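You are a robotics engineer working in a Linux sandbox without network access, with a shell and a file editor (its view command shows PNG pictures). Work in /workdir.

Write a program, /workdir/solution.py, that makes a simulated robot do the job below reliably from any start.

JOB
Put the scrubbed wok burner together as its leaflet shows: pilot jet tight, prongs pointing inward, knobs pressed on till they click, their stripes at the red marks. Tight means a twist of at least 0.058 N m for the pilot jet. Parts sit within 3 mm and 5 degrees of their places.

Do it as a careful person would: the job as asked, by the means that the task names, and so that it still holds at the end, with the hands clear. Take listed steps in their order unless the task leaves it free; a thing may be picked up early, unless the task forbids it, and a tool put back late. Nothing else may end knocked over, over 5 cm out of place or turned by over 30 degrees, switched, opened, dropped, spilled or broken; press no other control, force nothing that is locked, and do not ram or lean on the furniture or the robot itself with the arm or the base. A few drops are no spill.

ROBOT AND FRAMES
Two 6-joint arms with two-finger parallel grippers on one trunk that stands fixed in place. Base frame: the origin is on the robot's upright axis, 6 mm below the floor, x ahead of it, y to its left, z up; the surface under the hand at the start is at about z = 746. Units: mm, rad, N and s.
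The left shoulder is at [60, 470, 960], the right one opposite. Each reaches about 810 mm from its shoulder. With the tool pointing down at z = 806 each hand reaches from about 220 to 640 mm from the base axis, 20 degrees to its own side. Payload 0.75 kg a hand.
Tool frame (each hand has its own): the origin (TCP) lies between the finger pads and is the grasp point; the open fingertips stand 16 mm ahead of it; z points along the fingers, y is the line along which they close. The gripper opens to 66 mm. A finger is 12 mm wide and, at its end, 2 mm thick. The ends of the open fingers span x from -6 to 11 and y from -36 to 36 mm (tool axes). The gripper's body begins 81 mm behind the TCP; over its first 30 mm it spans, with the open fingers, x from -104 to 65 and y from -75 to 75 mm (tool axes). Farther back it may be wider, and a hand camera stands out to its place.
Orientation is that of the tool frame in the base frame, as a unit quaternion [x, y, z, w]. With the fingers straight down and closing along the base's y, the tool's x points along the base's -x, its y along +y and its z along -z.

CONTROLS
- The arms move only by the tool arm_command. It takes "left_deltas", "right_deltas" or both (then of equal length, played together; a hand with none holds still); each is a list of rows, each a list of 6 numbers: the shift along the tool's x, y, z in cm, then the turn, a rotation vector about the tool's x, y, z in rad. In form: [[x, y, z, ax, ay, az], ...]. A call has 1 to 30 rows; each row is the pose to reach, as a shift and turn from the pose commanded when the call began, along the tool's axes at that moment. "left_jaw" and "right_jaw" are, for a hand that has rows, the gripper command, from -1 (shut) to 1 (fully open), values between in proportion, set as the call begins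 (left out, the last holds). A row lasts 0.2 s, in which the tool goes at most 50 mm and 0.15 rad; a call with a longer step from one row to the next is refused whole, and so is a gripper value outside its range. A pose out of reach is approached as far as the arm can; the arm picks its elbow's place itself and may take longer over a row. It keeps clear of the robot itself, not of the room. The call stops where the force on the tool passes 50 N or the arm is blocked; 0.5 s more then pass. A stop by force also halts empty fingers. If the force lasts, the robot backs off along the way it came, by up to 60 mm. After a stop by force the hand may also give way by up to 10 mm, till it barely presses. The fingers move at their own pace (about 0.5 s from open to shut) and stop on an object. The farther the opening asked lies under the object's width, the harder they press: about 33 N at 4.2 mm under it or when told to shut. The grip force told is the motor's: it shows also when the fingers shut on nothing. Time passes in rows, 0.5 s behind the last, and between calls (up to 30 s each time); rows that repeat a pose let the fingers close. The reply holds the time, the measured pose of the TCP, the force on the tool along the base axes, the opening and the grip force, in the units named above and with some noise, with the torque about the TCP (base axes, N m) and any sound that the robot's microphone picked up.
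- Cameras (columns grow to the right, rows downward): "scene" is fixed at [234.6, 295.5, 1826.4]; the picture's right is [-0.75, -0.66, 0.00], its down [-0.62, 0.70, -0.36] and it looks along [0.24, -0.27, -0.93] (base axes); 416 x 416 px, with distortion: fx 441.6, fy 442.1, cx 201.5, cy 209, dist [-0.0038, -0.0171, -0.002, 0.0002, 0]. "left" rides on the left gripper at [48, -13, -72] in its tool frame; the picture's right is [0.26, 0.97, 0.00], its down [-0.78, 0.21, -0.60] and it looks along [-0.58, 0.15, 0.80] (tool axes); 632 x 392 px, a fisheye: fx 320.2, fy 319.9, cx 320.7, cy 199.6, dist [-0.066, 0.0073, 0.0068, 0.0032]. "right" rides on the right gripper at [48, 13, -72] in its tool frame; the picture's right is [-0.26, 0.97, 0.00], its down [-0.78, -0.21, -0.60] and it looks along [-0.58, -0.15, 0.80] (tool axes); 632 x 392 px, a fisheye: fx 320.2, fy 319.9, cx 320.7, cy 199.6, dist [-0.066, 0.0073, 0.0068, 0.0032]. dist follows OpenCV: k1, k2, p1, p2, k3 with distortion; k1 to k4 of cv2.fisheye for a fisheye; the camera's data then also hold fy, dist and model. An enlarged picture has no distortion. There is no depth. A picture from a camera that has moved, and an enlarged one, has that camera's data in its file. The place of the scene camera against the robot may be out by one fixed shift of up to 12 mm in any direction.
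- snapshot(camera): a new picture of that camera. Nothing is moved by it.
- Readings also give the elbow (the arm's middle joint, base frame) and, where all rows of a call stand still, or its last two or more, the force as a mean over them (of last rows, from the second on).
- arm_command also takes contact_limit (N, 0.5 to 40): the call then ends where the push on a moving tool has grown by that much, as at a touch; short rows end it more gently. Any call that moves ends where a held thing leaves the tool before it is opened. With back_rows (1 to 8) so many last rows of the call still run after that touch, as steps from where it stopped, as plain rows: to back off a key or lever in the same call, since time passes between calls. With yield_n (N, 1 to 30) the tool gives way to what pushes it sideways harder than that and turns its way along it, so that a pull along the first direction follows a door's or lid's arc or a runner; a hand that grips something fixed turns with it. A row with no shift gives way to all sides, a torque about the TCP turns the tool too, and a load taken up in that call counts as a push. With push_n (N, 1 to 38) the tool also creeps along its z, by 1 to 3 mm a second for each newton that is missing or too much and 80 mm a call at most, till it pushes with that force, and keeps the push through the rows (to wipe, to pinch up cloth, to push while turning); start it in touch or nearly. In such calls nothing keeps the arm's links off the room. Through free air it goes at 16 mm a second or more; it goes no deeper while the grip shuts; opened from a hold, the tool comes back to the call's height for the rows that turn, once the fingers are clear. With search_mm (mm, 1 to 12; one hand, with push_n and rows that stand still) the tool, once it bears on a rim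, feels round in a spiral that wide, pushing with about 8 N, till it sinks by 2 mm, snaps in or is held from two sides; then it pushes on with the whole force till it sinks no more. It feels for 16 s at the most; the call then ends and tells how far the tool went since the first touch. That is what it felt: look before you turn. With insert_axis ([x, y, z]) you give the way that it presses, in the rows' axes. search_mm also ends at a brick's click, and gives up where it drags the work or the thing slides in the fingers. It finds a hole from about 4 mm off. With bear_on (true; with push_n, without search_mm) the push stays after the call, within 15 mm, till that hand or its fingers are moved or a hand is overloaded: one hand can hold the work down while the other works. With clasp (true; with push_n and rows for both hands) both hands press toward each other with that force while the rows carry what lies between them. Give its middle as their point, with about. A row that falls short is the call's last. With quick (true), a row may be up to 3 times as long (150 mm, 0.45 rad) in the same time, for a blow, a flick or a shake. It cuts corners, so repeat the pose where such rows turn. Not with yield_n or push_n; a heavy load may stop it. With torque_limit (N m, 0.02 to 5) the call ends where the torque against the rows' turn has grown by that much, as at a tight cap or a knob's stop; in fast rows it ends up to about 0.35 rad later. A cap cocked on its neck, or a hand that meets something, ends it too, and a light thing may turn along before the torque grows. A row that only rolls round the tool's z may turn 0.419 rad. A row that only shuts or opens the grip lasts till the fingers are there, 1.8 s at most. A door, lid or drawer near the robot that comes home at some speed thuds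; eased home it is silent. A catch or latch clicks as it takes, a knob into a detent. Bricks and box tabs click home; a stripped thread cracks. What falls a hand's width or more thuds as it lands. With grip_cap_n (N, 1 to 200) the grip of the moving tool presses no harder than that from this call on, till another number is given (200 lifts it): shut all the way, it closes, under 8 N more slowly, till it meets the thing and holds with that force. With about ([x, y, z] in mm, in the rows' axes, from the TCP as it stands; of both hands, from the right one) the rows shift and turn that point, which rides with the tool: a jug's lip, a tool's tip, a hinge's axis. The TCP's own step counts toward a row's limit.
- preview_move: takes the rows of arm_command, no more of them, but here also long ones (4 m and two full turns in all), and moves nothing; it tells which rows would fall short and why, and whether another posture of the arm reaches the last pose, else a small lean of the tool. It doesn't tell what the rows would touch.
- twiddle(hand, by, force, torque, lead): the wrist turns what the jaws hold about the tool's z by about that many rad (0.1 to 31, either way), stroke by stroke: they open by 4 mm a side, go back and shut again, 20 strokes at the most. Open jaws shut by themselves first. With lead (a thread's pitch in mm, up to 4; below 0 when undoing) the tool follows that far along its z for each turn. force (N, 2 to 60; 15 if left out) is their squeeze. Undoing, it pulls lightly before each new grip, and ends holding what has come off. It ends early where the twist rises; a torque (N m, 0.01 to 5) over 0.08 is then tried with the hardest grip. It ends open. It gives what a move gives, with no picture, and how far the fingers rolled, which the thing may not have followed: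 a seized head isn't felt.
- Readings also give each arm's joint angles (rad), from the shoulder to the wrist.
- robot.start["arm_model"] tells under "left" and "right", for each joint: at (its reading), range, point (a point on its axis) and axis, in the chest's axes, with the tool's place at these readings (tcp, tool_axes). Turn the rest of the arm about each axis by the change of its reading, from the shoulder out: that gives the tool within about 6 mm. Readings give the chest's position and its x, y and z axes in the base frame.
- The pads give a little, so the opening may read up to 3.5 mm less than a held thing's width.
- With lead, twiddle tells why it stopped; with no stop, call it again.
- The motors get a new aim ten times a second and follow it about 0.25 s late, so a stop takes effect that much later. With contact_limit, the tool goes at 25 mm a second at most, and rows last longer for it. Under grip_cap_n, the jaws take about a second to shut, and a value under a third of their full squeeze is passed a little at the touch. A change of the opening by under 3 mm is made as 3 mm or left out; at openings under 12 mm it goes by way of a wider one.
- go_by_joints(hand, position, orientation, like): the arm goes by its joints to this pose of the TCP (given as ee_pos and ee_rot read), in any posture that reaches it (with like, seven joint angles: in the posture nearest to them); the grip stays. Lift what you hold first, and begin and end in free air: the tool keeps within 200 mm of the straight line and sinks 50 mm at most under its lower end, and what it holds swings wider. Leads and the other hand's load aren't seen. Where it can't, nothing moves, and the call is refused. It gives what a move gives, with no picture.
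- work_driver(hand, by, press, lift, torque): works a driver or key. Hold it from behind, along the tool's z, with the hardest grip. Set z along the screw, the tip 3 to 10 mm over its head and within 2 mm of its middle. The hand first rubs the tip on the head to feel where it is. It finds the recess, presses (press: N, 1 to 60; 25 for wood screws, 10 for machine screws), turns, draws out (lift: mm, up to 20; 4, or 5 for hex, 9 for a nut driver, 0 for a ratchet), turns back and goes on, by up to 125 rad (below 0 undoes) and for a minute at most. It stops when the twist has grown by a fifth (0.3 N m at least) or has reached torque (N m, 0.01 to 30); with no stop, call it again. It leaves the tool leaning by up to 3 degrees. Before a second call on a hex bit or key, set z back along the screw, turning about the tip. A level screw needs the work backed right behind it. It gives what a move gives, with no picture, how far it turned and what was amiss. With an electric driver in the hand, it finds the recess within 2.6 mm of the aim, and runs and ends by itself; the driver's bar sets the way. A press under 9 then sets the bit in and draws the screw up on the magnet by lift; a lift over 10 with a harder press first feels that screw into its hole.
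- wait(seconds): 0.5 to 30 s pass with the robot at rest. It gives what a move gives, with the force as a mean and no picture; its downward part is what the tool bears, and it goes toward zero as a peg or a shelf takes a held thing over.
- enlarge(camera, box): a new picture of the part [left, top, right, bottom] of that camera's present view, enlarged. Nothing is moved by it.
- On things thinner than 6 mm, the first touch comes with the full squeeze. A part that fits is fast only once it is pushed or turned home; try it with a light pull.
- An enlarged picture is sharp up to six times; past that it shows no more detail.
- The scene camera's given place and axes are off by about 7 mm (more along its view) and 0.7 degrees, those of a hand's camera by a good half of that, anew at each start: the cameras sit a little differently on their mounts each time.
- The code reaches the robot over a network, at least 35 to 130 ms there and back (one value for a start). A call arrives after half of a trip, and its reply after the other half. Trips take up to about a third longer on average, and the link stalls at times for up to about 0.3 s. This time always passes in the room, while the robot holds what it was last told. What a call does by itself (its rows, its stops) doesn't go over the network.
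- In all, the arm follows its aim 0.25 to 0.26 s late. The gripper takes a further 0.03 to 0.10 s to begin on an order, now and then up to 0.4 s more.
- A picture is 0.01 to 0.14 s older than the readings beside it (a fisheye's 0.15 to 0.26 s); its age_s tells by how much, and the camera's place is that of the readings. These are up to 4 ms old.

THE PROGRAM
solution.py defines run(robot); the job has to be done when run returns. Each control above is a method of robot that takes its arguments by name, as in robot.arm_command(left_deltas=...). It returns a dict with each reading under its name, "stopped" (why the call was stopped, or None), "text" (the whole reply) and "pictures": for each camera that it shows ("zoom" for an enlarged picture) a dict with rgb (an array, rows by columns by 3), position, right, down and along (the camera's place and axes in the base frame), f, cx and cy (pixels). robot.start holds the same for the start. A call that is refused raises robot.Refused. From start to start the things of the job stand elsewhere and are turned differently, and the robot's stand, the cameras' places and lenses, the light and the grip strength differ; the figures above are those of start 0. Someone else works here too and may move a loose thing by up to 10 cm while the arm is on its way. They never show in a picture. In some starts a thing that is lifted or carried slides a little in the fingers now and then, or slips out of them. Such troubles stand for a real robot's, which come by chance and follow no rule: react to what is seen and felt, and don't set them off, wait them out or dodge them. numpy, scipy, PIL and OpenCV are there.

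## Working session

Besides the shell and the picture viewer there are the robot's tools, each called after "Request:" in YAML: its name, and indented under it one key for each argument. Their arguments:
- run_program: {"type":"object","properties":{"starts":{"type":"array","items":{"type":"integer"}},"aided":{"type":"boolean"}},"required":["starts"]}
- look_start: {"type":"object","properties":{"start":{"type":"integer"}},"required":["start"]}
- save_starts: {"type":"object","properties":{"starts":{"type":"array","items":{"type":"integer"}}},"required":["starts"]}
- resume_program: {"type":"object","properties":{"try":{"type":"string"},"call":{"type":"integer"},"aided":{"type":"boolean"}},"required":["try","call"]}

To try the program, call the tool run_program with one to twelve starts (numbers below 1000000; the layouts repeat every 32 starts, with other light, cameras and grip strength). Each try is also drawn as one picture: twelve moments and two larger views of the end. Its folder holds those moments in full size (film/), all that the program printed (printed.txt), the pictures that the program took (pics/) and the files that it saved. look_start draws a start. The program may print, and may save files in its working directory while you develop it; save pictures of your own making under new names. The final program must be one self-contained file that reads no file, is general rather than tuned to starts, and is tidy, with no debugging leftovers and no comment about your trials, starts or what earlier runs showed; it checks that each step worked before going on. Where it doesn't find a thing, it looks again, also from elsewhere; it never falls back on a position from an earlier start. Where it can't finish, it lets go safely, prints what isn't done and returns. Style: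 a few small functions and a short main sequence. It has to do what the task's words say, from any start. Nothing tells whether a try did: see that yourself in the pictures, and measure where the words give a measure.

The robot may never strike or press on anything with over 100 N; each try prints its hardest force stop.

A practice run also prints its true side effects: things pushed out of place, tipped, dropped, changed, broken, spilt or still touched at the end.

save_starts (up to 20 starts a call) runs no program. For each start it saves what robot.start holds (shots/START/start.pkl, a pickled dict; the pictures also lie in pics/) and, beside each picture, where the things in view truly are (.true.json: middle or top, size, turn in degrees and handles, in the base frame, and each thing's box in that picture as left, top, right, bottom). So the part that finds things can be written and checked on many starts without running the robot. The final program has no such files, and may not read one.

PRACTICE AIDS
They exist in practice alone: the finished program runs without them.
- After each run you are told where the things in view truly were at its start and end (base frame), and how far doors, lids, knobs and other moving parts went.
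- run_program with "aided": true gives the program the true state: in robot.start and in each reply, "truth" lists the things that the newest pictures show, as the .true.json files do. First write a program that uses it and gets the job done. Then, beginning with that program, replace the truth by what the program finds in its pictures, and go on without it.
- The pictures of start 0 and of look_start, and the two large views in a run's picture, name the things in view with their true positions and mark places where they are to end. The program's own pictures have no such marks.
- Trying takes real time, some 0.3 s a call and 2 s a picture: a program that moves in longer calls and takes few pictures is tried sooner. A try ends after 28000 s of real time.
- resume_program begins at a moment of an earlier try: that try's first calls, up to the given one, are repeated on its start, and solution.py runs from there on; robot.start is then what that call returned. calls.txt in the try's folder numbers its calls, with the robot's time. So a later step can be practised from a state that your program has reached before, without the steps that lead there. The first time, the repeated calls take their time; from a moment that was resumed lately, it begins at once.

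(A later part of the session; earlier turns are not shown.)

Request:
run_program:
  starts: [200,201,202,203,204,205,206,207,208,209,210,211]
  aided: true

```text
start 200: the program ran to its end; ended at 1436 s after 957 calls; force stops 0; side effects: burner body was pushed out of place; picture: runs/054_start200/film.png
truly, at the start (base frame, mm): inner burner middle [520.0, -137.0, 763.0], turned 120.0 degrees; flame crown middle [696.0, -161.0, 755.0], turned 90.0 degrees; burner ring middle [745.0, -261.0, 760.0], turned -8.0 degrees; flame ring middle [593.0, -264.0, 751.0], turned -87.0 degrees; wind guard middle [661.0, 291.0, 766.0], turned 92.0 degrees; wok prong middle [480.0, 356.0, 784.0], turned -87.0 degrees; wok prong middle [482.0, 304.0, 784.0], turned -87.0 degrees; wok prong middle [485.0, 252.0, 784.0], turned -87.0 degrees; wok prong middle [487.0, 200.0, 784.0], turned -87.0 degrees; pilot jet middle [422.0, -57.0, 739.0], turned -133.0 degrees; gas knob middle [415.0, -247.0, 746.0], turned 22.0 degrees; gas knob middle [463.0, -306.0, 758.0], turned -74.0 degrees; wok burner body middle [606.0, 27.0, 775.0], turned -87.0 degrees; burner board middle [613.0, 27.0, 744.0], turned -87.0 degrees
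truly, at the end (base frame, mm): inner burner middle [555.0, 79.0, 808.0], turned 94.0 degrees; flame crown middle [555.0, 80.0, 832.0], turned 140.0 degrees; burner ring middle [659.0, -78.0, 760.0], turned 23.0 degrees; flame ring middle [592.0, -264.0, 751.0], turned -87.0 degrees; wind guard middle [660.0, 291.0, 766.0], turned 92.0 degrees; wok prong middle [480.0, 356.0, 784.0], turned -87.0 degrees; wok prong middle [482.0, 304.0, 784.0], turned -87.0 degrees; wok prong middle [485.0, 252.0, 784.0], turned -87.0 degrees; wok prong middle [487.0, 201.0, 784.0], turned -87.0 degrees; pilot jet middle [497.0, 52.0, 811.0], turned -145.0 degrees; gas knob middle [415.0, -247.0, 746.0], turned 22.0 degrees; gas knob middle [463.0, -306.0, 758.0], turned -74.0 degrees; wok burner body middle [539.0, 71.0, 775.0], turned -65.0 degrees; burner board middle [613.0, 27.0, 744.0], turned -87.0 degrees; wok burner leaflet middle [887.0, 41.0, 864.0], turned -87.0 degrees; staff t-shirt middle [537.0, 557.0, 775.0], its own corners (two of the hem, then the upper outer ends) [[443.0, 543.0, 736.0], [546.0, 576.0, 733.0], [463.0, 424.0, 743.0], [464.0, 613.0, 732.0]], the middle of its top edge [649.0, 530.0, 736.0], 12% lying open
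CUT
real 2300 s

start 201: the program ran to its end; ended at 1563 s after 1023 calls; force stops 0; side effects: none; picture: runs/054_start201/film.png
truly, at the start (base frame, mm): inner burner middle [540.0, -154.0, 781.0], turned 16.0 degrees; flame crown middle [610.0, -137.0, 772.0], turned -164.0 degrees; burner ring middle [674.0, -284.0, 777.0], turned -97.0 degrees; flame ring middle [540.0, -268.0, 769.0], turned -97.0 degrees; wind guard middle [661.0, 243.0, 784.0], turned 169.0 degrees; wok prong middle [534.0, 363.0, 802.0], turned -97.0 degrees; wok prong middle [527.0, 311.0, 802.0], turned -97.0 degrees; wok prong middle [521.0, 259.0, 802.0], turned -97.0 degrees; wok prong middle [515.0, 208.0, 802.0], turned -97.0 degrees; pilot jet middle [395.0, -161.0, 756.0], turned 43.0 degrees; gas knob middle [398.0, -227.0, 771.0], turned 44.0 degrees; gas knob middle [379.0, -301.0, 764.0], turned -69.0 degrees; wok burner body middle [602.0, 17.0, 792.0], turned -97.0 degrees; burner board middle [610.0, 16.0, 762.0], turned -97.0 degrees
truly, at the end (base frame, mm): inner burner middle [593.0, 20.0, 826.0], turned -33.0 degrees; flame crown middle [594.0, 19.0, 849.0], turned 23.0 degrees; burner ring middle [595.0, 22.0, 822.0], turned 62.0 degrees; flame ring middle [594.0, 21.0, 840.0], turned -165.0 degrees; wind guard middle [594.0, 21.0, 829.0], turned -166.0 degrees; wok prong middle [530.0, -33.0, 847.0], turned -51.0 degrees; wok prong middle [658.0, 73.0, 847.0], turned 129.0 degrees; wok prong middle [540.0, 85.0, 847.0], turned -140.0 degrees; wok prong middle [647.0, -44.0, 847.0], turned 39.0 degrees; pilot jet middle [530.0, 27.0, 829.0], turned 54.0 degrees; gas knob middle [458.0, -17.0, 825.0], turned -94.0 degrees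; gas knob middle [468.0, 83.0, 825.0], turned -95.0 degrees
real 2328 s

start 202: the program ran to its end; ended at 1533 s after 1085 calls; force stops 1, the hardest at 50 N; side effects: none; picture: runs/054_start202/film.png
truly, at the start (base frame, mm): inner burner middle [480.0, -112.0, 764.0], turned -89.0 degrees; flame crown middle [540.0, -132.0, 756.0], turned 176.0 degrees; burner ring middle [690.0, -277.0, 760.0], turned 110.0 degrees; flame ring middle [501.0, -245.0, 752.0], turned 76.0 degrees; wind guard middle [653.0, 321.0, 767.0], turned -95.0 degrees; wok prong middle [472.0, 423.0, 785.0], turned -95.0 degrees; wok prong middle [467.0, 371.0, 785.0], turned -95.0 degrees; wok prong middle [463.0, 319.0, 785.0], turned -95.0 degrees; wok prong middle [458.0, 267.0, 785.0], turned -95.0 degrees; pilot jet middle [402.0, -109.0, 752.0], turned 165.0 degrees; gas knob middle [313.0, -151.0, 747.0], turned -75.0 degrees; gas knob middle [411.0, -187.0, 759.0], turned 91.0 degrees; wok burner body middle [552.0, 79.0, 776.0], turned -95.0 degrees; burner board middle [559.0, 79.0, 745.0], turned -95.0 degrees
truly, at the end (base frame, mm): inner burner middle [569.0, 77.0, 809.0], turned -140.0 degrees; flame crown middle [570.0, 77.0, 833.0], turned -153.0 degrees; burner ring middle [569.0, 79.0, 806.0], turned -112.0 degrees; flame ring middle [569.0, 80.0, 823.0], turned 167.0 degrees; wind guard middle [570.0, 78.0, 812.0], turned -162.0 degrees; wok prong middle [515.0, 143.0, 830.0], turned -141.0 degrees; wok prong middle [623.0, 14.0, 830.0], turned 39.0 degrees; wok prong middle [505.0, 25.0, 830.0], turned -50.0 degrees; wok prong middle [634.0, 132.0, 830.0], turned 129.0 degrees; pilot jet middle [505.0, 84.0, 812.0],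 turned -92.0 degrees; gas knob middle [434.0, 41.0, 808.0], turned -95.0 degrees; gas knob middle [443.0, 141.0, 808.0], turned -95.0 degrees; staff t-shirt middle [556.0, 614.0, 776.0], its own corners (two of the hem, then the upper outer ends) [[461.0, 613.0, 737.0], [568.0, 632.0, 734.0], [464.0, 492.0, 744.0], [492.0, 679.0, 733.0]], the middle of its top edge [663.0, 571.0, 737.0], 12% lying open
real 2308 s

start 203: the program ran to its end; ended at 1280 s after 863 calls; force stops 0; side effects: none; picture: runs/054_start203/film.png
truly, at the start (base frame, mm): inner burner middle [495.0, -215.0, 775.0], turned -94.0 degrees; flame crown middle [631.0, -255.0, 766.0], turned -71.0 degrees; burner ring middle [666.0, -399.0, 771.0], turned -23.0 degrees; flame ring middle [510.0, -428.0, 761.0], turned -13.0 degrees; wind guard middle [591.0, 196.0, 778.0], turned 169.0 degrees; wok prong middle [459.0, 289.0, 796.0], turned -94.0 degrees; wok prong middle [455.0, 237.0, 796.0], turned -94.0 degrees; wok prong middle [451.0, 185.0, 796.0], turned -94.0 degrees; wok prong middle [448.0, 133.0, 796.0], turned -94.0 degrees; pilot jet middle [379.0, -174.0, 762.0], turned -170.0 degrees; gas knob middle [375.0, -223.0, 770.0], turned -29.0 degrees; gas knob middle [442.0, -311.0, 770.0], turned -94.0 degrees; wok burner body middle [544.0, -54.0, 786.0], turned -94.0 degrees; burner board middle [552.0, -54.0, 756.0], turned -94.0 degrees
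truly, at the end (base frame, mm): inner burner middle [547.0, -37.0, 820.0], turned -10.0 degrees; flame crown middle [547.0, -36.0, 843.0], turned -115.0 degrees; burner ring middle [547.0, -38.0, 816.0], turned -76.0 degrees; flame ring middle [547.0, -38.0, 834.0], turned 108.0 degrees; wind guard middle [546.0, -36.0, 823.0], turned -146.0 degrees; wok prong middle [492.0, 24.0, 841.0], turned -139.0 degrees; wok prong middle [609.0, 18.0, 841.0], turned 132.0 degrees; wok prong middle [485.0, -93.0, 841.0], turned -48.0 degrees; wok prong middle [603.0, -99.0, 841.0], turned 42.0 degrees; pilot jet middle [483.0, -34.0, 823.0], turned -133.0 degrees; gas knob middle [413.0, -80.0, 819.0], turned -93.0 degrees; gas knob middle [419.0, 20.0, 819.0], turned -93.0 degrees; staff t-shirt middle [539.0, 481.0, 786.0], its own corners (two of the hem, then the upper outer ends) [[445.0, 479.0, 747.0], [551.0, 499.0, 744.0], [450.0, 358.0, 754.0], [474.0, 545.0, 744.0]], the middle of its top edge [648.0, 440.0, 747.0], 12% lying open
real 2102 s

start 204: the program ran to its end; ended at 1441 s after 992 calls; force stops 0; side effects: none; picture: runs/054_start204/film.png
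truly, at the start (base frame, mm): inner burner middle [490.0, -103.0, 774.0], turned -93.0 degrees; flame crown middle [568.0, -124.0, 765.0], turned 97.0 degrees; burner ring middle [646.0, -270.0, 770.0], turned -139.0 degrees; flame ring middle [494.0, -228.0, 762.0], turned -93.0 degrees; wind guard middle [626.0, 306.0, 777.0], turned -93.0 degrees; wok prong middle [440.0, 400.0, 795.0], turned -93.0 degrees; wok prong middle [438.0, 348.0, 795.0], turned -93.0 degrees; wok prong middle [435.0, 296.0, 795.0], turned -93.0 degrees; wok prong middle [433.0, 244.0, 795.0], turned -93.0 degrees; pilot jet middle [331.0, -36.0, 749.0], turned -5.0 degrees; gas knob middle [397.0, -169.0, 769.0], turned -93.0 degrees; gas knob middle [388.0, -290.0, 769.0], turned -132.0 degrees; wok burner body middle [535.0, 60.0, 785.0], turned -93.0 degrees; burner board middle [542.0, 60.0, 755.0], turned -93.0 degrees
truly, at the end (base frame, mm): inner burner middle [553.0, 60.0, 819.0], turned 175.0 degrees; flame crown middle [553.0, 61.0, 842.0], turned -21.0 degrees; burner ring middle [552.0, 60.0, 815.0], turned 84.0 degrees; flame ring middle [552.0, 58.0, 833.0], turned 151.0 degrees; wind guard middle [551.0, 60.0, 822.0], turned -143.0 degrees; wok prong middle [609.0, -2.0, 840.0], turned 42.0 degrees; wok prong middle [495.0, 122.0, 840.0], turned -138.0 degrees; wok prong middle [491.0, 4.0, 840.0], turned -48.0 degrees; wok prong middle [614.0, 115.0, 840.0], turned 132.0 degrees; pilot jet middle [488.0, 63.0, 822.0], turned 110.0 degrees; gas knob middle [419.0, 16.0, 818.0], turned -93.0 degrees; gas knob middle [424.0, 116.0, 818.0], turned -91.0 degrees; staff t-shirt middle [515.0, 594.0, 786.0], its own corners (two of the hem, then the upper outer ends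) [[421.0, 589.0, 746.0], [527.0, 613.0, 744.0], [429.0, 468.0, 754.0], [449.0, 657.0, 743.0]], the middle of its top edge [625.0, 556.0, 747.0], 12% lying open; folded staff t-shirt middle [360.0, 859.0, 771.0], turned -91.0 degrees; folded staff t-shirt middle [354.0, 854.0, 752.0], turned -94.0 degrees
real 2260 s

start 205: the program ran to its end; ended at 847 s after 543 calls; force stops 0; side effects: none; picture: runs/054_start205/film.png
truly, at the start (base frame, mm): inner burner middle [563.0, -151.0, 776.0], turned 80.0 degrees; flame crown middle [685.0, -154.0, 768.0], turned 46.0 degrees; burner ring middle [743.0, -306.0, 773.0], turned 99.0 degrees; flame ring middle [581.0, -264.0, 764.0], turned -87.0 degrees; wind guard middle [632.0, 301.0, 779.0], turned 106.0 degrees; wok prong middle [467.0, 356.0, 797.0], turned -87.0 degrees; wok prong middle [470.0, 304.0, 797.0], turned -87.0 degrees; wok prong middle [472.0, 252.0, 797.0], turned -87.0 degrees; wok prong middle [475.0, 200.0, 797.0], turned -87.0 degrees; pilot jet middle [404.0, -175.0, 751.0], turned 9.0 degrees; gas knob middle [478.0, -214.0, 771.0], turned -87.0 degrees; gas knob middle [402.0, -324.0, 758.0], turned 173.0 degrees; wok burner body middle [594.0, 27.0, 788.0], turned -87.0 degrees; burner board middle [601.0, 27.0, 757.0], turned -87.0 degrees
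truly, at the end (base frame, mm): inner burner middle [591.0, 79.0, 821.0], turned 27.0 degrees; flame crown middle [591.0, 79.0, 845.0], turned 61.0 degrees; burner ring middle [642.0, -77.0, 773.0], turned 135.0 degrees; flame ring middle [580.0, -264.0, 764.0], turned -87.0 degrees; wind guard middle [632.0, 301.0, 779.0], turned 106.0 degrees; wok prong middle [467.0, 356.0, 797.0], turned -87.0 degrees; wok prong middle [472.0, 252.0, 797.0], turned -87.0 degrees; wok prong middle [475.0, 200.0, 797.0], turned -87.0 degrees; pilot jet middle [530.0, 58.0, 824.0], turned 97.0 degrees; gas knob middle [402.0, -324.0, 758.0], turned 173.0 degrees; wok burner body middle [574.0, 73.0, 788.0], turned -71.0 degrees; burner board middle [601.0, 27.0, 757.0], turned -87.0 degrees; wok burner leaflet middle [875.0, 41.0, 877.0], turned -87.0 degrees; staff t-shirt middle [523.0, 557.0, 788.0], its own corners (two of the hem, then the upper outer ends) [[430.0, 543.0, 749.0], [533.0, 576.0, 746.0], [450.0, 423.0, 756.0], [451.0, 613.0, 745.0]], the middle of its top edge [636.0, 530.0, 749.0], 12% lying open
CUT
real 1357 s

start 206: the program ran to its end; ended at 1312 s after 905 calls; force stops 0; side effects: none; picture: runs/054_start206/film.png
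truly, at the start (base frame, mm): inner burner middle [472.0, -90.0, 770.0], turned -129.0 degrees; flame crown middle [685.0, -108.0, 762.0], turned 162.0 degrees; burner ring middle [696.0, -275.0, 767.0], turned -70.0 degrees; flame ring middle [557.0, -213.0, 758.0], turned -85.0 degrees; wind guard middle [567.0, 350.0, 773.0], turned -89.0 degrees; wok prong middle [416.0, 401.0, 791.0], turned -85.0 degrees; wok prong middle [421.0, 349.0, 791.0], turned -85.0 degrees; wok prong middle [426.0, 297.0, 791.0], turned -85.0 degrees; wok prong middle [431.0, 246.0, 791.0], turned -85.0 degrees; pilot jet middle [387.0, -114.0, 745.0], turned -101.0 degrees; gas knob middle [426.0, -222.0, 765.0], turned 174.0 degrees; gas knob middle [414.0, -299.0, 760.0], turned 22.0 degrees; wok burner body middle [557.0, 78.0, 782.0], turned -85.0 degrees; burner board middle [565.0, 79.0, 751.0], turned -85.0 degrees
truly, at the end (base frame, mm): inner burner middle [575.0, 79.0, 815.0], turned -93.0 degrees; flame crown middle [574.0, 78.0, 839.0], turned 97.0 degrees; burner ring middle [575.0, 81.0, 812.0], turned 42.0 degrees; flame ring middle [576.0, 80.0, 829.0], turned -104.0 degrees; wind guard middle [575.0, 80.0, 818.0], turned -80.0 degrees; wok prong middle [522.0, 15.0, 836.0], turned -40.0 degrees; wok prong middle [510.0, 133.0, 836.0], turned -129.0 degrees; wok prong middle [640.0, 27.0, 836.0], turned 49.0 degrees; wok prong middle [628.0, 144.0, 836.0], turned 140.0 degrees; pilot jet middle [511.0, 74.0, 818.0], turned 89.0 degrees; gas knob middle [440.0, 117.0, 814.0], turned -84.0 degrees; gas knob middle [449.0, 18.0, 814.0], turned -83.0 degrees; staff t-shirt middle [463.0, 604.0, 782.0], its own corners (two of the hem, then the upper outer ends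) [[370.0, 586.0, 743.0], [472.0, 624.0, 740.0], [396.0, 467.0, 750.0], [389.0, 657.0, 739.0]], the middle of its top edge [577.0, 582.0, 743.0], 12% lying open
real 1981 s

start 207: the program ran to its end; ended at 1482 s after 1034 calls; force stops 0; side effects: none; picture: runs/054_start207/film.png
truly, at the start (base frame, mm): inner burner middle [525.0, -125.0, 773.0], turned -91.0 degrees; flame crown middle [607.0, -144.0, 764.0], turned 170.0 degrees; burner ring middle [694.0, -336.0, 769.0], turned -141.0 degrees; flame ring middle [534.0, -250.0, 761.0], turned -91.0 degrees; wind guard middle [647.0, 289.0, 776.0], turned -91.0 degrees; wok prong middle [458.0, 376.0, 794.0], turned -91.0 degrees; wok prong middle [457.0, 324.0, 794.0], turned -91.0 degrees; wok prong middle [457.0, 272.0, 794.0], turned -91.0 degrees; wok prong middle [456.0, 220.0, 794.0], turned -91.0 degrees; pilot jet middle [339.0, -165.0, 748.0], turned 133.0 degrees; gas knob middle [411.0, -195.0, 768.0], turned -97.0 degrees; gas knob middle [401.0, -265.0, 768.0], turned -75.0 degrees; wok burner body middle [564.0, 40.0, 784.0], turned -91.0 degrees; burner board middle [572.0, 40.0, 754.0], turned -91.0 degrees
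truly, at the end (base frame, mm): inner burner middle [560.0, 58.0, 818.0], turned 175.0 degrees; flame crown middle [560.0, 58.0, 841.0], turned -118.0 degrees; burner ring middle [560.0, 60.0, 814.0], turned 117.0 degrees; flame ring middle [561.0, 61.0, 832.0], turned -126.0 degrees; wind guard middle [560.0, 60.0, 821.0], turned -124.0 degrees; wok prong middle [499.0, 117.0, 839.0], turned -134.0 degrees; wok prong middle [618.0, 4.0, 838.0], turned 46.0 degrees; wok prong middle [503.0, -1.0, 839.0], turned -44.0 degrees; wok prong middle [618.0, 119.0, 839.0], turned 136.0 degrees; pilot jet middle [496.0, 58.0, 821.0], turned -168.0 degrees; gas knob middle [428.0, 106.0, 817.0], turned -89.0 degrees; gas knob middle [430.0, 6.0, 817.0], turned -89.0 degrees; staff t-shirt middle [526.0, 573.0, 784.0], its own corners (two of the hem, then the upper outer ends) [[432.0, 565.0, 745.0], [537.0, 592.0, 742.0], [445.0, 444.0, 752.0], [458.0, 633.0, 742.0]], the middle of its top edge [637.0, 539.0, 746.0], 12% lying open
real 2260 s

start 208: the program ran to its end; ended at 1312 s after 904 calls; force stops 0; side effects: none; picture: runs/054_start208/film.png
truly, at the start (base frame, mm): inner burner middle [494.0, -168.0, 773.0], turned -164.0 degrees; flame crown middle [587.0, -161.0, 764.0], turned 97.0 degrees; burner ring middle [705.0, -319.0, 769.0], turned 147.0 degrees; flame ring middle [533.0, -274.0, 761.0], turned -90.0 degrees; wind guard middle [596.0, 267.0, 776.0], turned -180.0 degrees; wok prong middle [456.0, 351.0, 794.0], turned -90.0 degrees; wok prong middle [456.0, 299.0, 794.0], turned -90.0 degrees; wok prong middle [455.0, 247.0, 794.0], turned -90.0 degrees; wok prong middle [455.0, 195.0, 794.0], turned -90.0 degrees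; pilot jet middle [367.0, -190.0, 748.0], turned 24.0 degrees; gas knob middle [338.0, -288.0, 756.0], turned 165.0 degrees; gas knob middle [416.0, -335.0, 768.0], turned 93.0 degrees; wok burner body middle [563.0, 15.0, 784.0], turned -90.0 degrees; burner board middle [571.0, 15.0, 754.0], turned -90.0 degrees
truly, at the end (base frame, mm): inner burner middle [581.0, 15.0, 818.0], turned -99.0 degrees; flame crown middle [581.0, 14.0, 841.0], turned 23.0 degrees; burner ring middle [581.0, 17.0, 814.0], turned 90.0 degrees; flame ring middle [580.0, 16.0, 832.0], turned 177.0 degrees; wind guard middle [580.0, 15.0, 821.0], turned -155.0 degrees; wok prong middle [520.0, -43.0, 839.0], turned -46.0 degrees; wok prong middle [521.0, 76.0, 839.0], turned -136.0 degrees; wok prong middle [639.0, -44.0, 839.0], turned 44.0 degrees; wok prong middle [640.0, 74.0, 839.0], turned 134.0 degrees; pilot jet middle [516.0, 17.0, 821.0], turned -174.0 degrees; gas knob middle [448.0, -32.0, 817.0], turned -90.0 degrees; gas knob middle [450.0, 68.0, 817.0], turned -91.0 degrees; staff t-shirt middle [524.0, 548.0, 785.0], its own corners (two of the hem, then the upper outer ends) [[429.0, 540.0, 745.0], [535.0, 567.0, 743.0], [442.0, 420.0, 753.0], [455.0, 609.0, 742.0]], the middle of its top edge [634.0, 515.0, 746.0], 12% lying open
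real 2028 s

start 209: the program ran to its end; ended at 1395 s after 1030 calls; force stops 0; side effects: none; picture: runs/054_start209/film.png
truly, at the start (base frame, mm): inner burner middle [540.0, -101.0, 765.0], turned -87.0 degrees; flame crown middle [661.0, -89.0, 757.0], turned 175.0 degrees; burner ring middle [699.0, -267.0, 762.0], turned -170.0 degrees; flame ring middle [556.0, -225.0, 753.0], turned -87.0 degrees; wind guard middle [635.0, 320.0, 768.0], turned -87.0 degrees; wok prong middle [441.0, 394.0, 786.0], turned -87.0 degrees; wok prong middle [444.0, 343.0, 786.0], turned -87.0 degrees; wok prong middle [446.0, 291.0, 786.0], turned -87.0 degrees; wok prong middle [449.0, 239.0, 786.0], turned -87.0 degrees; pilot jet middle [373.0, -87.0, 741.0], turned 72.0 degrees; gas knob middle [406.0, -186.0, 755.0], turned -165.0 degrees; gas knob middle [409.0, -315.0, 754.0], turned 57.0 degrees; wok burner body middle [568.0, 66.0, 777.0], turned -87.0 degrees; burner board middle [576.0, 66.0, 746.0], turned -87.0 degrees
truly, at the end (base frame, mm): inner burner middle [560.0, 85.0, 810.0], turned 135.0 degrees; flame crown middle [560.0, 84.0, 834.0], turned 135.0 degrees; burner ring middle [560.0, 87.0, 807.0], turned 105.0 degrees; flame ring middle [560.0, 87.0, 824.0], turned -115.0 degrees; wind guard middle [560.0, 87.0, 813.0], turned -142.0 degrees; wok prong middle [506.0, 23.0, 831.0], turned -41.0 degrees; wok prong middle [498.0, 141.0, 831.0], turned -131.0 degrees; wok prong middle [624.0, 32.0, 831.0], turned 48.0 degrees; wok prong middle [616.0, 149.0, 831.0], turned 139.0 degrees; pilot jet middle [497.0, 82.0, 813.0], turned 178.0 degrees; gas knob middle [433.0, 27.0, 809.0], turned -86.0 degrees; gas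 knob middle [426.0, 127.0, 809.0], turned -86.0 degrees; staff t-shirt middle [497.0, 595.0, 777.0], its own corners (two of the hem, then the upper outer ends) [[403.0, 581.0, 738.0], [506.0, 615.0, 735.0], [423.0, 462.0, 745.0], [424.0, 651.0, 734.0]], the middle of its top edge [609.0, 569.0, 738.0], 12% lying open
real 2080 s

start 210: the program ran to its end; ended at 1143 s after 844 calls; force stops 0; side effects: none; picture: runs/054_start210/film.png
truly, at the start (base frame, mm): inner burner middle [464.0, -200.0, 778.0], turned 83.0 degrees; flame crown middle [662.0, -223.0, 769.0], turned -129.0 degrees; burner ring middle [648.0, -391.0, 774.0], turned -5.0 degrees; flame ring middle [491.0, -335.0, 766.0], turned -94.0 degrees; wind guard middle [632.0, 197.0, 781.0], turned -94.0 degrees; wok prong middle [448.0, 294.0, 799.0], turned -94.0 degrees; wok prong middle [445.0, 242.0, 799.0], turned -94.0 degrees; wok prong middle [441.0, 190.0, 799.0], turned -94.0 degrees; wok prong middle [438.0, 138.0, 799.0], turned -94.0 degrees; pilot jet middle [322.0, -112.0, 753.0], turned -36.0 degrees; gas knob middle [367.0, -236.0, 773.0], turned -1.0 degrees; gas knob middle [330.0, -370.0, 761.0], turned -138.0 degrees; wok burner body middle [537.0, -48.0, 789.0], turned -94.0 degrees; burner board middle [544.0, -48.0, 759.0], turned -94.0 degrees
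truly, at the end (base frame, mm): inner burner middle [555.0, -48.0, 823.0], turned 4.0 degrees; flame crown middle [555.0, -47.0, 846.0], turned -125.0 degrees; burner ring middle [554.0, -50.0, 819.0], turned 86.0 degrees; flame ring middle [554.0, -51.0, 837.0], turned 68.0 degrees; wind guard middle [555.0, -50.0, 826.0], turned -92.0 degrees; wok prong middle [492.0, -104.0, 844.0], turned -48.0 degrees; wok prong middle [499.0, 14.0, 844.0], turned -138.0 degrees; wok prong middle [617.0, 6.0, 844.0], turned 131.0 degrees; wok prong middle [610.0, -111.0, 844.0], turned 42.0 degrees; pilot jet middle [490.0, -45.0, 826.0], turned -175.0 degrees; gas knob middle [427.0, 9.0, 822.0], turned -94.0 degrees; gas knob middle [420.0, -91.0, 822.0], turned -93.0 degrees; staff t-shirt middle [526.0, 487.0, 790.0], its own corners (two of the hem, then the upper outer ends) [[432.0, 484.0, 750.0], [538.0, 505.0, 748.0], [438.0, 363.0, 758.0], [461.0, 551.0, 747.0]], the middle of its top edge [635.0, 447.0, 751.0], 12% lying open
real 1917 s

start 211: the program ran to its end; ended at 1309 s after 934 calls; force stops 0; side effects: none; picture: runs/054_start211/film.png
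truly, at the start (base frame, mm): inner burner middle [502.0, -146.0, 770.0], turned -94.0 degrees; flame crown middle [657.0, -207.0, 762.0], turned -14.0 degrees; burner ring middle [647.0, -329.0, 767.0], turned 26.0 degrees; flame ring middle [503.0, -271.0, 758.0], turned -94.0 degrees; wind guard middle [647.0, 260.0, 773.0], turned -94.0 degrees; wok prong middle [464.0, 358.0, 791.0], turned -94.0 degrees; wok prong middle [460.0, 306.0, 791.0], turned -94.0 degrees; wok prong middle [457.0, 254.0, 791.0], turned -94.0 degrees; wok prong middle [453.0, 202.0, 791.0], turned -94.0 degrees; pilot jet middle [321.0, -85.0, 746.0], turned -84.0 degrees; gas knob middle [333.0, -220.0, 753.0], turned -157.0 degrees; gas knob middle [313.0, -284.0, 753.0], turned 34.0 degrees; wok burner body middle [551.0, 16.0, 782.0], turned -94.0 degrees; burner board middle [558.0, 16.0, 751.0], turned -94.0 degrees
truly, at the end (base frame, mm): inner burner middle [567.0, 16.0, 815.0], turned -128.0 degrees; flame crown middle [568.0, 17.0, 839.0], turned 35.0 degrees; burner ring middle [568.0, 17.0, 812.0], turned 108.0 degrees; flame ring middle [568.0, 16.0, 829.0], turned 162.0 degrees; wind guard middle [569.0, 16.0, 818.0], turned -47.0 degrees; wok prong middle [505.0, -38.0, 836.0], turned -49.0 degrees; wok prong middle [513.0, 79.0, 836.0], turned -140.0 degrees; wok prong middle [622.0, -48.0, 836.0], turned 42.0 degrees; wok prong middle [631.0, 71.0, 836.0], turned 131.0 degrees; pilot jet middle [503.0, 21.0, 818.0], turned 173.0 degrees; gas knob middle [440.0, 76.0, 814.0], turned -94.0 degrees; gas knob middle [433.0, -24.0, 814.0], turned -93.0 degrees; staff t-shirt middle [544.0, 550.0, 782.0], its own corners (two of the hem, then the upper outer ends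) [[449.0, 548.0, 743.0], [556.0, 569.0, 740.0], [455.0, 427.0, 750.0], [479.0, 615.0, 739.0]], the middle of its top edge [652.0, 510.0, 743.0], 12% lying open
real 2074 s
```

```bash
cd /workdir; python3 dev/br.py 054; cat dev/lg.sh
```

```text
200: |J@56 R65u-+ T17 |I@224 drag drag R10u> L35u+ |C@348 R45u+ |R@389 R40u# drag !!stopped_in_row_13_right_hand_t !was_stopped@410?48 !be_found@507?44 !be_found@597?44 !be_found@687?44 !be_found@777?44 !be_found@867?44 !be_found@957 end@957
201: |J@56 drag R45u-+ T16 |I@237 R10u> L40u+ |C@321 R20u> drag L40u+ |R@414 R15u> L25u+ |F@520 R45u+ |G@559 L30u+ |P@601 L50u=+ |P@652 L15d>+ R50d=+ |P@759 L40d=+ |P@813 L15d+ |K@870 R10u> L10u+* |K@952 R40u+* |C@997 |F@1002 |P@1003 |P@1008 |P@1011 |P@1016 end@1019
202: |J@56 R50d+ T15 |I@198 L40u+ |C@246 R10u> L20u !longer_there@289? L20u+ |R@357 R50u# drag !!stopped_in_row_15_right_hand_t !was_stopped@378??? R15u>? L15u+ |F@492 R10u> L15u+ |G@587 L10u+ |P@629 L30d=+ |P@688 L40u+ |P@742 L20d=+ |P@794 L0d-+ |K@855 R10u> L10u--+* |K@965 R10u> L5u-+* |C@1062 |F@1065 |P@1066 |P@1069 |P@1075 |P@1078 end@1081
203: |J@56 drag R65u+ T16 |I@224 R25u+ |C@278 R25u+ |R@316 R25u+ |F@365 R25u+ |G@400 L30u+ |P@447 L45u=+ |P@501 L15d>+ R30d=+ |P@614 L45u=+ |P@670 L15d+ |K@727 R20u--+* |K@800 R5u+* |C@841 |F@844 |P@845 |P@850 |P@853 |P@856 end@859
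204: |J@56 R60u-+ T15 |I@211 R10u> L20u+ |C@300 R10u> L20u+ |R@379 R10u>? L20u+ |F@473 R40u+ |G@513 L10u+ |P@565 L30d=+ |P@616 L45u+ |P@675 L20d=+ R25d |P@770 L0d+ |K@825 R10u> L10u-+* |K@927 R15u+* |C@970 |F@975 |P@976 |P@979 |P@980 |P@985 end@988
205: |J@57 drag R55u+ T16 |I@225 R40u+ |C@277 R40u+ |R@326 R35u# drag !!stopped_in_row_13_right_hand_t !was_stopped@344?7 R35u# drag !!stopped_in_row_7_right_hand_th !was_stopped@387?45 !be_found@465 !grip_missed@481 !grip_missed@497 !grip_missed@516 !grip_missed@543 end@543
206: |J@56 R55u+ T16 |I@204 L35u+ |C@256 R45d> L25u+ |R@345 R25u> L20u+ |F@431 R10u> L20u+ |G@499 L10u+ |P@536 L25d=+ |P@596 L45d+ |P@645 L25d=+ |P@704 L0d+ |K@758 R10u> L10u+* |K@840 R35u+* |C@883 |F@886 |P@887 |P@892 |P@895 |P@898 end@901
207: |J@61 drag R50u+ T16 |I@242 R10u> L25u+ |C@341 R20u> L25u !!stopped_in_row_5_left_hand_the !was_stopped@396??? L135u>? L50u+ |R@485 R15u> L20u+ |F@572 R45u+ |G@610 L10u+ |P@652 L30d=+ |P@703 L45d+ |P@769 L25d=+ |P@832 L0d+ |K@889 R10u> L10u+* |K@968 R15u+* |C@1011 |F@1016 |P@1017 |P@1018 |P@1022 |P@1027 end@1030
208: |J@55 R65u+ T14 |I@194 R45u+ |C@239 R40u+ |R@280 R20u> L25u+ |F@367 R35u+ |G@405 L25u+ |P@452 L40d=+ |P@516 L10d>+ R45u=+ |P@631 L35d=+ |P@695 L10d+ |K@752 R10u> L10u+* |K@833 R10u+* |C@878 |F@883 |P@884 |P@889 |P@894 |P@897 end@900
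209: |J@56 drag R80d> R50u+ T15 |I@260 R10u> L20u+ |C@352 R40u> L20u+ |R@439 R25u> L15u+ |F@535 R10u> L15u+ |G@605 L10u+ |P@653 L25d=+ |P@705 L40d+ |P@758 L20d=+ |P@812 L0d+ |K@873 R25u> L5u+* |K@953 R25u-+* |C@1012 |F@1017 |P@1018 |P@1021 |P@1022 |P@1025 end@1026
210: |J@61 R70u-+ T16 |I@218 R25u+ |C@268 R25u+ |R@305 R20u+ |F@359 R20u+ |G@392 L35u+ |P@434 L45u=+ |P@486 L15d>+ R30d=+ |P@603 L45d=+ |P@666 L20d+ |K@724 R15u+* |K@770 R5u-+* |C@824 |F@827 |P@828 |P@829 |P@834 |P@837 end@840
211: |J@56 R55u+ T18 |I@214 R40u+ |C@262 R40u+ |R@297 R25u+ |F@341 R35u+ |G@375 L25u !longer_there@384? L25u+ |P@452 L45u= !!stopped_in_row_5_left_hand_the !was_stopped@470 L40d=+ |P@548 L10d>+ R45d=+ |P@666 L35d=+ |P@726 L10d+ |K@784 R10u> L10u+* |K@864 R20u+* |C@912 |F@915 |P@916 |P@921 |P@924 |P@927 end@930
#!/bin/bash
# compact log: lg.sh RUN [from] [to]
d=$(ls -d /workdir/runs/$1* | head -1)
grep -v ' lock ' $d/log.txt | awk -F'[][]' -v a=${2:-0} -v b=${3:-99999} '$2>=a && $2<=b' | sed -E 's/ sd \[[^]]*\]//; s/ +/ /g; s/\[ /[/g; s/ \]/]/g; s/ q \[.*//' | cut -c1-170
```

```bash
cd /workdir; dev/lg.sh 054_start200 389 440 | grep -v KEPT | cut -c1-260 | head -40; grep '!!' runs/054_start200/log.txt runs/054_start202/log.txt runs/054_start205/log.txt runs/054_start207/log.txt runs/054_start211/log.txt | grep -v snap | cut -c1-400; dev/lg.sh 054_start205 326 400 | grep -v KEPT | head -50
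```

```text
[389] track flame crown 0.92 moved [0.5 1.1 0.5 0.4 -0.3 -0.1] at [0.5 1.1 33.3] t0.5 truth[0.1 0.3 -0.8] t0
[389] seated n=0 True [1.4 0. 0. 0.]
[389] STEP burner ring
[392] track burner ring 0.78 moved [-0.4 0.6 -0.1 0.1 -0.1 0.6] at [141.8 -294.5 -44.5] t0.5 truth[-1.4 -0.1 0.] t0
[392] seated n=0 False [326.9 -44.5 0.5 0.]
[392] pick burner ring right slant 40 up w 4 op 65.9 cost 42.7 last [-0. 0. 0.] time 630.2 real 1005
[395] track burner ring 0.88 moved [-0.4 -0. 0.2 0. 0.2 0.] at [141.3 -294.6 -44.3] t0.2 truth[-1. -0.1 -0.2] t0
[404] lower n=7 True F 4.7/1.0 [0.2 -0.4 0.8] [-0.1 0.1 -0.3]
[406] jaws n=1 0 4.4 31.1
[408] drag n=2 [-39.4 -45.3 0.] [-39.4 -43.] [-3.6, -0.4, 2.2]
[409] !! stopped in row 13 (right hand): the arm was blocked; the commanded pose is now the measured one ['stopped in row 13 (right hand): the arm was blocked; the comman
[410] MISHAP the right arm was stopped
[412] jaws n=1 75.9 65.9 0.0
[415] jaws n=1 13.0 13.1 0.0
[419] track burner ring 0.02 moved [-6.1 -1.2 -3.5 -0.6 0.9 0.8] at [135. -296. -47.8] t0.8 truth[-106.9 110.1 3.3] t0
[419] search burner ring 0.07 [106.5 -315.1 -16.] t36 truth[-87.9 129.6 -25.4] t0
[419] rethink n=0 False
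[421] search burner ring 0.48 [49.9 -126.9 -2.] t19 truth[-19. -54.1 -41.6] t0
[422] search burner ring 0.09 [164.1 -423.1 -29.1] t35 truth[-140.6 229.2 -12.5] t0
[423] search burner ring 0.16 [109. -218.9 -19.5] t33 truth[-89.7 33.3 -22.3] t0
[428] SLID 0.15 [-7.2 3.1 -0. -0. -0. -0.3]
[428] SLID 0.14 [-14. 6.1 -0. 0. 0. 1.7]
[433] search burner ring 0.79 [41. -103.8 0.3] t0 truth[-12.7 -81.9 -44.8] t0
[436] SLID 0.04 [0.8 5.1 0. -0. -0. 0.8]
[436] track burner ring 0.41 moved [-6.1 3. -15.3 -2.1 9.5 2.6] at [32.2 -101.6 -14.8] t9.7 truth[-6.6 -84.8 -29.5] t0
[436] search burner ring 0.28 [7.8 -93.8 14.4] t18 truth[15.8 -90.2 -58.2] t0
[436] rethink n=0 False
[438] search burner ring 0.34 [-1. -91.8 20.3] t21 truth[23.5 -93.2 -63.7] t0
[439] search burner ring 0.36 [-34.5 -257.6 -29.1] t14 truth[63.9 67.9 -14.9] t0
[440] search burner ring 0.12 [81. -186. -18.3] t31 truth[-60. 4.8 -23.9] t0
runs/054_start200/log.txt:[409] !! stopped in row 13 (right hand): the arm was blocked; the commanded pose is now the measured one ['stopped in row 13 (right hand): the arm was blocked; the commanded pose is now the measured one']
runs/054_start202/log.txt:[377] !! stopped in row 15 (right hand): the force on the tool passed its limit at 50 N (the readings are from after the stop); the commanded pose is now the measured one ['stopped in row 15 (right hand): the force on the tool passed its limit at 50 N (the readings are from after the stop); the commanded pose is now the measured one']
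runs/054_start205/log.txt:[343] !! stopped in row 13 (right hand): the arm was blocked; the commanded pose is now the measured one ['stopped in row 13 (right hand): the arm was blocked; the commanded pose is now the measured one']
runs/054_start205/log.txt:[386] !! stopped in row 7 (right hand): the arm was blocked; the commanded pose is now the measured one ['stopped in row 7 (right hand): the arm was blocked; the commanded pose is now the measured one']
runs/054_start207/log.txt:[395] !! stopped in row 5 (left hand): the held thing left the tool; the commanded pose is now the measured one ['stopped in row 5 (left hand): the held thing left the tool; the commanded pose is now the measured one']
runs/054_start211/log.txt:[469] !! stopped in row 5 (left hand): the held thing left the tool; the commanded pose is now the measured one ['stopped in row 5 (left hand): the held thing left the tool; the commanded pose is now the measured one']
[326] track flame crown 0.95 moved [0.2 -0.3 0.3 0.1 -0.2 0.] at [0.3 -0.3 33.1] t0.2 truth[0.3 -0. -0.6] t0
[326] seated n=0 True [0.3 0. 0. 0.]
[326] STEP burner ring
[329] track burner ring 0.84 moved [-2.2 0.5 -1. 0.6 0.3 -0.9] at [142.7 -321.1 -45.2] t0.2 truth[4.3 1.2 0.7] t0
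[329] seated n=0 False [351.4 -45.2 0.2 0.]
[329] pick burner ring right slant 35 up w 4 op 65.7 cost 41.7 last [0. 0. -0.] time 562.3 real 909
[332] track burner ring 0.91 moved [0.6 0.2 -0.2 0.2 0.3 -0.1] at [143.3 -320.8 -45.4] t0.2 truth[3.7 0.9 0.9] t0
[338] lower n=4 False F 2.0/0.5 [-0.8 -0.3 0.5] [-0.1 0.3 -0.1]
[340] jaws n=1 0 3.8 32.9
[342] drag n=2 [-49.8 -33.4 0.] [-51.8 -30.7] [4.2, 2.7, -1.7]
[343] !! stopped in row 13 (right hand): the arm was blocked; the commanded pose is now the measured one ['stopped in row 13 (right hand): the arm was blocked; the comman
[344] MISHAP the right arm was stopped
[346] jaws n=1 76.0 66.0 0.1
[349] jaws n=1 13.0 13.0 0.0
[353] track burner ring 0.03 moved [-5.1 -0.9 -6.1 1.3 5.4 -0.] at [136.6 -321.4 -51.5] t5.7 truth[-76.7 158.2 7.] t0
[353] search burner ring 0.10 [152.6 -295.4 -36.3] t15 truth[-95.4 131.7 -7.6] t0
[353] rethink n=0 False
[355] search burner ring 0.48 [67.3 -158.6 0.4] t24 truth[-2.9 1.2 -43.4] t0
[356] search burner ring 0.20 [97.1 -210.8 -27.8] t27 truth[-37.7 40. -14.9] t0
[357] search burner ring 0.50 [65.9 -154.9 -3.4] t23 truth[-1.8 -2.9 -39.8] t0
[358] search burner ring 0.15 [171.9 -229.3 -21.7] t28 truth[-110.9 58.1 -20.9] t0
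[359] search burner ring 0.16 [272.8 -263.4 -41.] t19 truth[-216.5 100.6 -2.7] t0
[364] SLID 0.72 [-4.9 19.1 0. 0. -0. 6.2]
[369] search burner ring 0.89 [64.2 -163.3 -43.9] t0 truth[-2.6 -0.3 -0.6] t0
[372] track burner ring 0.90 moved [-2. 0.4 -0.8 0.2 0.2 1.] at [62.2 -162.9 -44.7] t0.3 truth[-0.6 -0.7 0.2] t0
[372] seated n=0 False [174.3 -44.7 0.3 0.]
[372] pick burner ring right slant 35 up w 4 op 66.0 cost 42.2 last [0. 0. 0.] time 626.9 real 1029
[375] track burner ring 0.93 moved [0.6 0.6 -0.2 0.2 0.2 0.2] at [62.7 -162.2 -44.9] t0.2 truth[-1.2 -1.3 0.4] t0
[381] lower n=4 False F 1.0/0.4 [0.2 -0.3 0.7] [0.1 -0. 0.2]
[383] jaws n=1 0 4.5 32.9
[385] drag n=2 [-59.5 -8. 0.] [-58.5 -12.] [7.0, 3.2, -1.9]
[386] !! stopped in row 7 (right hand): the arm was blocked; the commanded pose is now the measured one ['stopped in row 7 (right hand): the arm was blocked; the commande
[387] MISHAP the right arm was stopped
[389] jaws n=1 76.0 66.0 0.0
[392] jaws n=1 13.6 13.7 0.1
[396] track burner ring 0.05 moved [-7.4 7.1 -2.8 -0.3 -2.1 -0.5] at [55.9 -155.2 -47.6] t2.1 truth[-57.3 -8.8 3.1] t0
[396] search burner ring 0.15 [12.3 -163.8 20.2] t32 truth[-21.9 -4.8 -62.2] t0
[396] rethink n=0 False
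[398] search burner ring 0.31 [10.4 -117.3 12.8] t38 truth[-16.5 -37.3 -53.7] t0
[399] search burner ring 0.19 [69.7 -188.2 -16.1] t35 truth[-81.2 24.9 -25.4] t0
[400] search burner ring 0.22 [-78.9 -56.2 26.] t29 truth[70.3 -112.3 -68.5] t0
```

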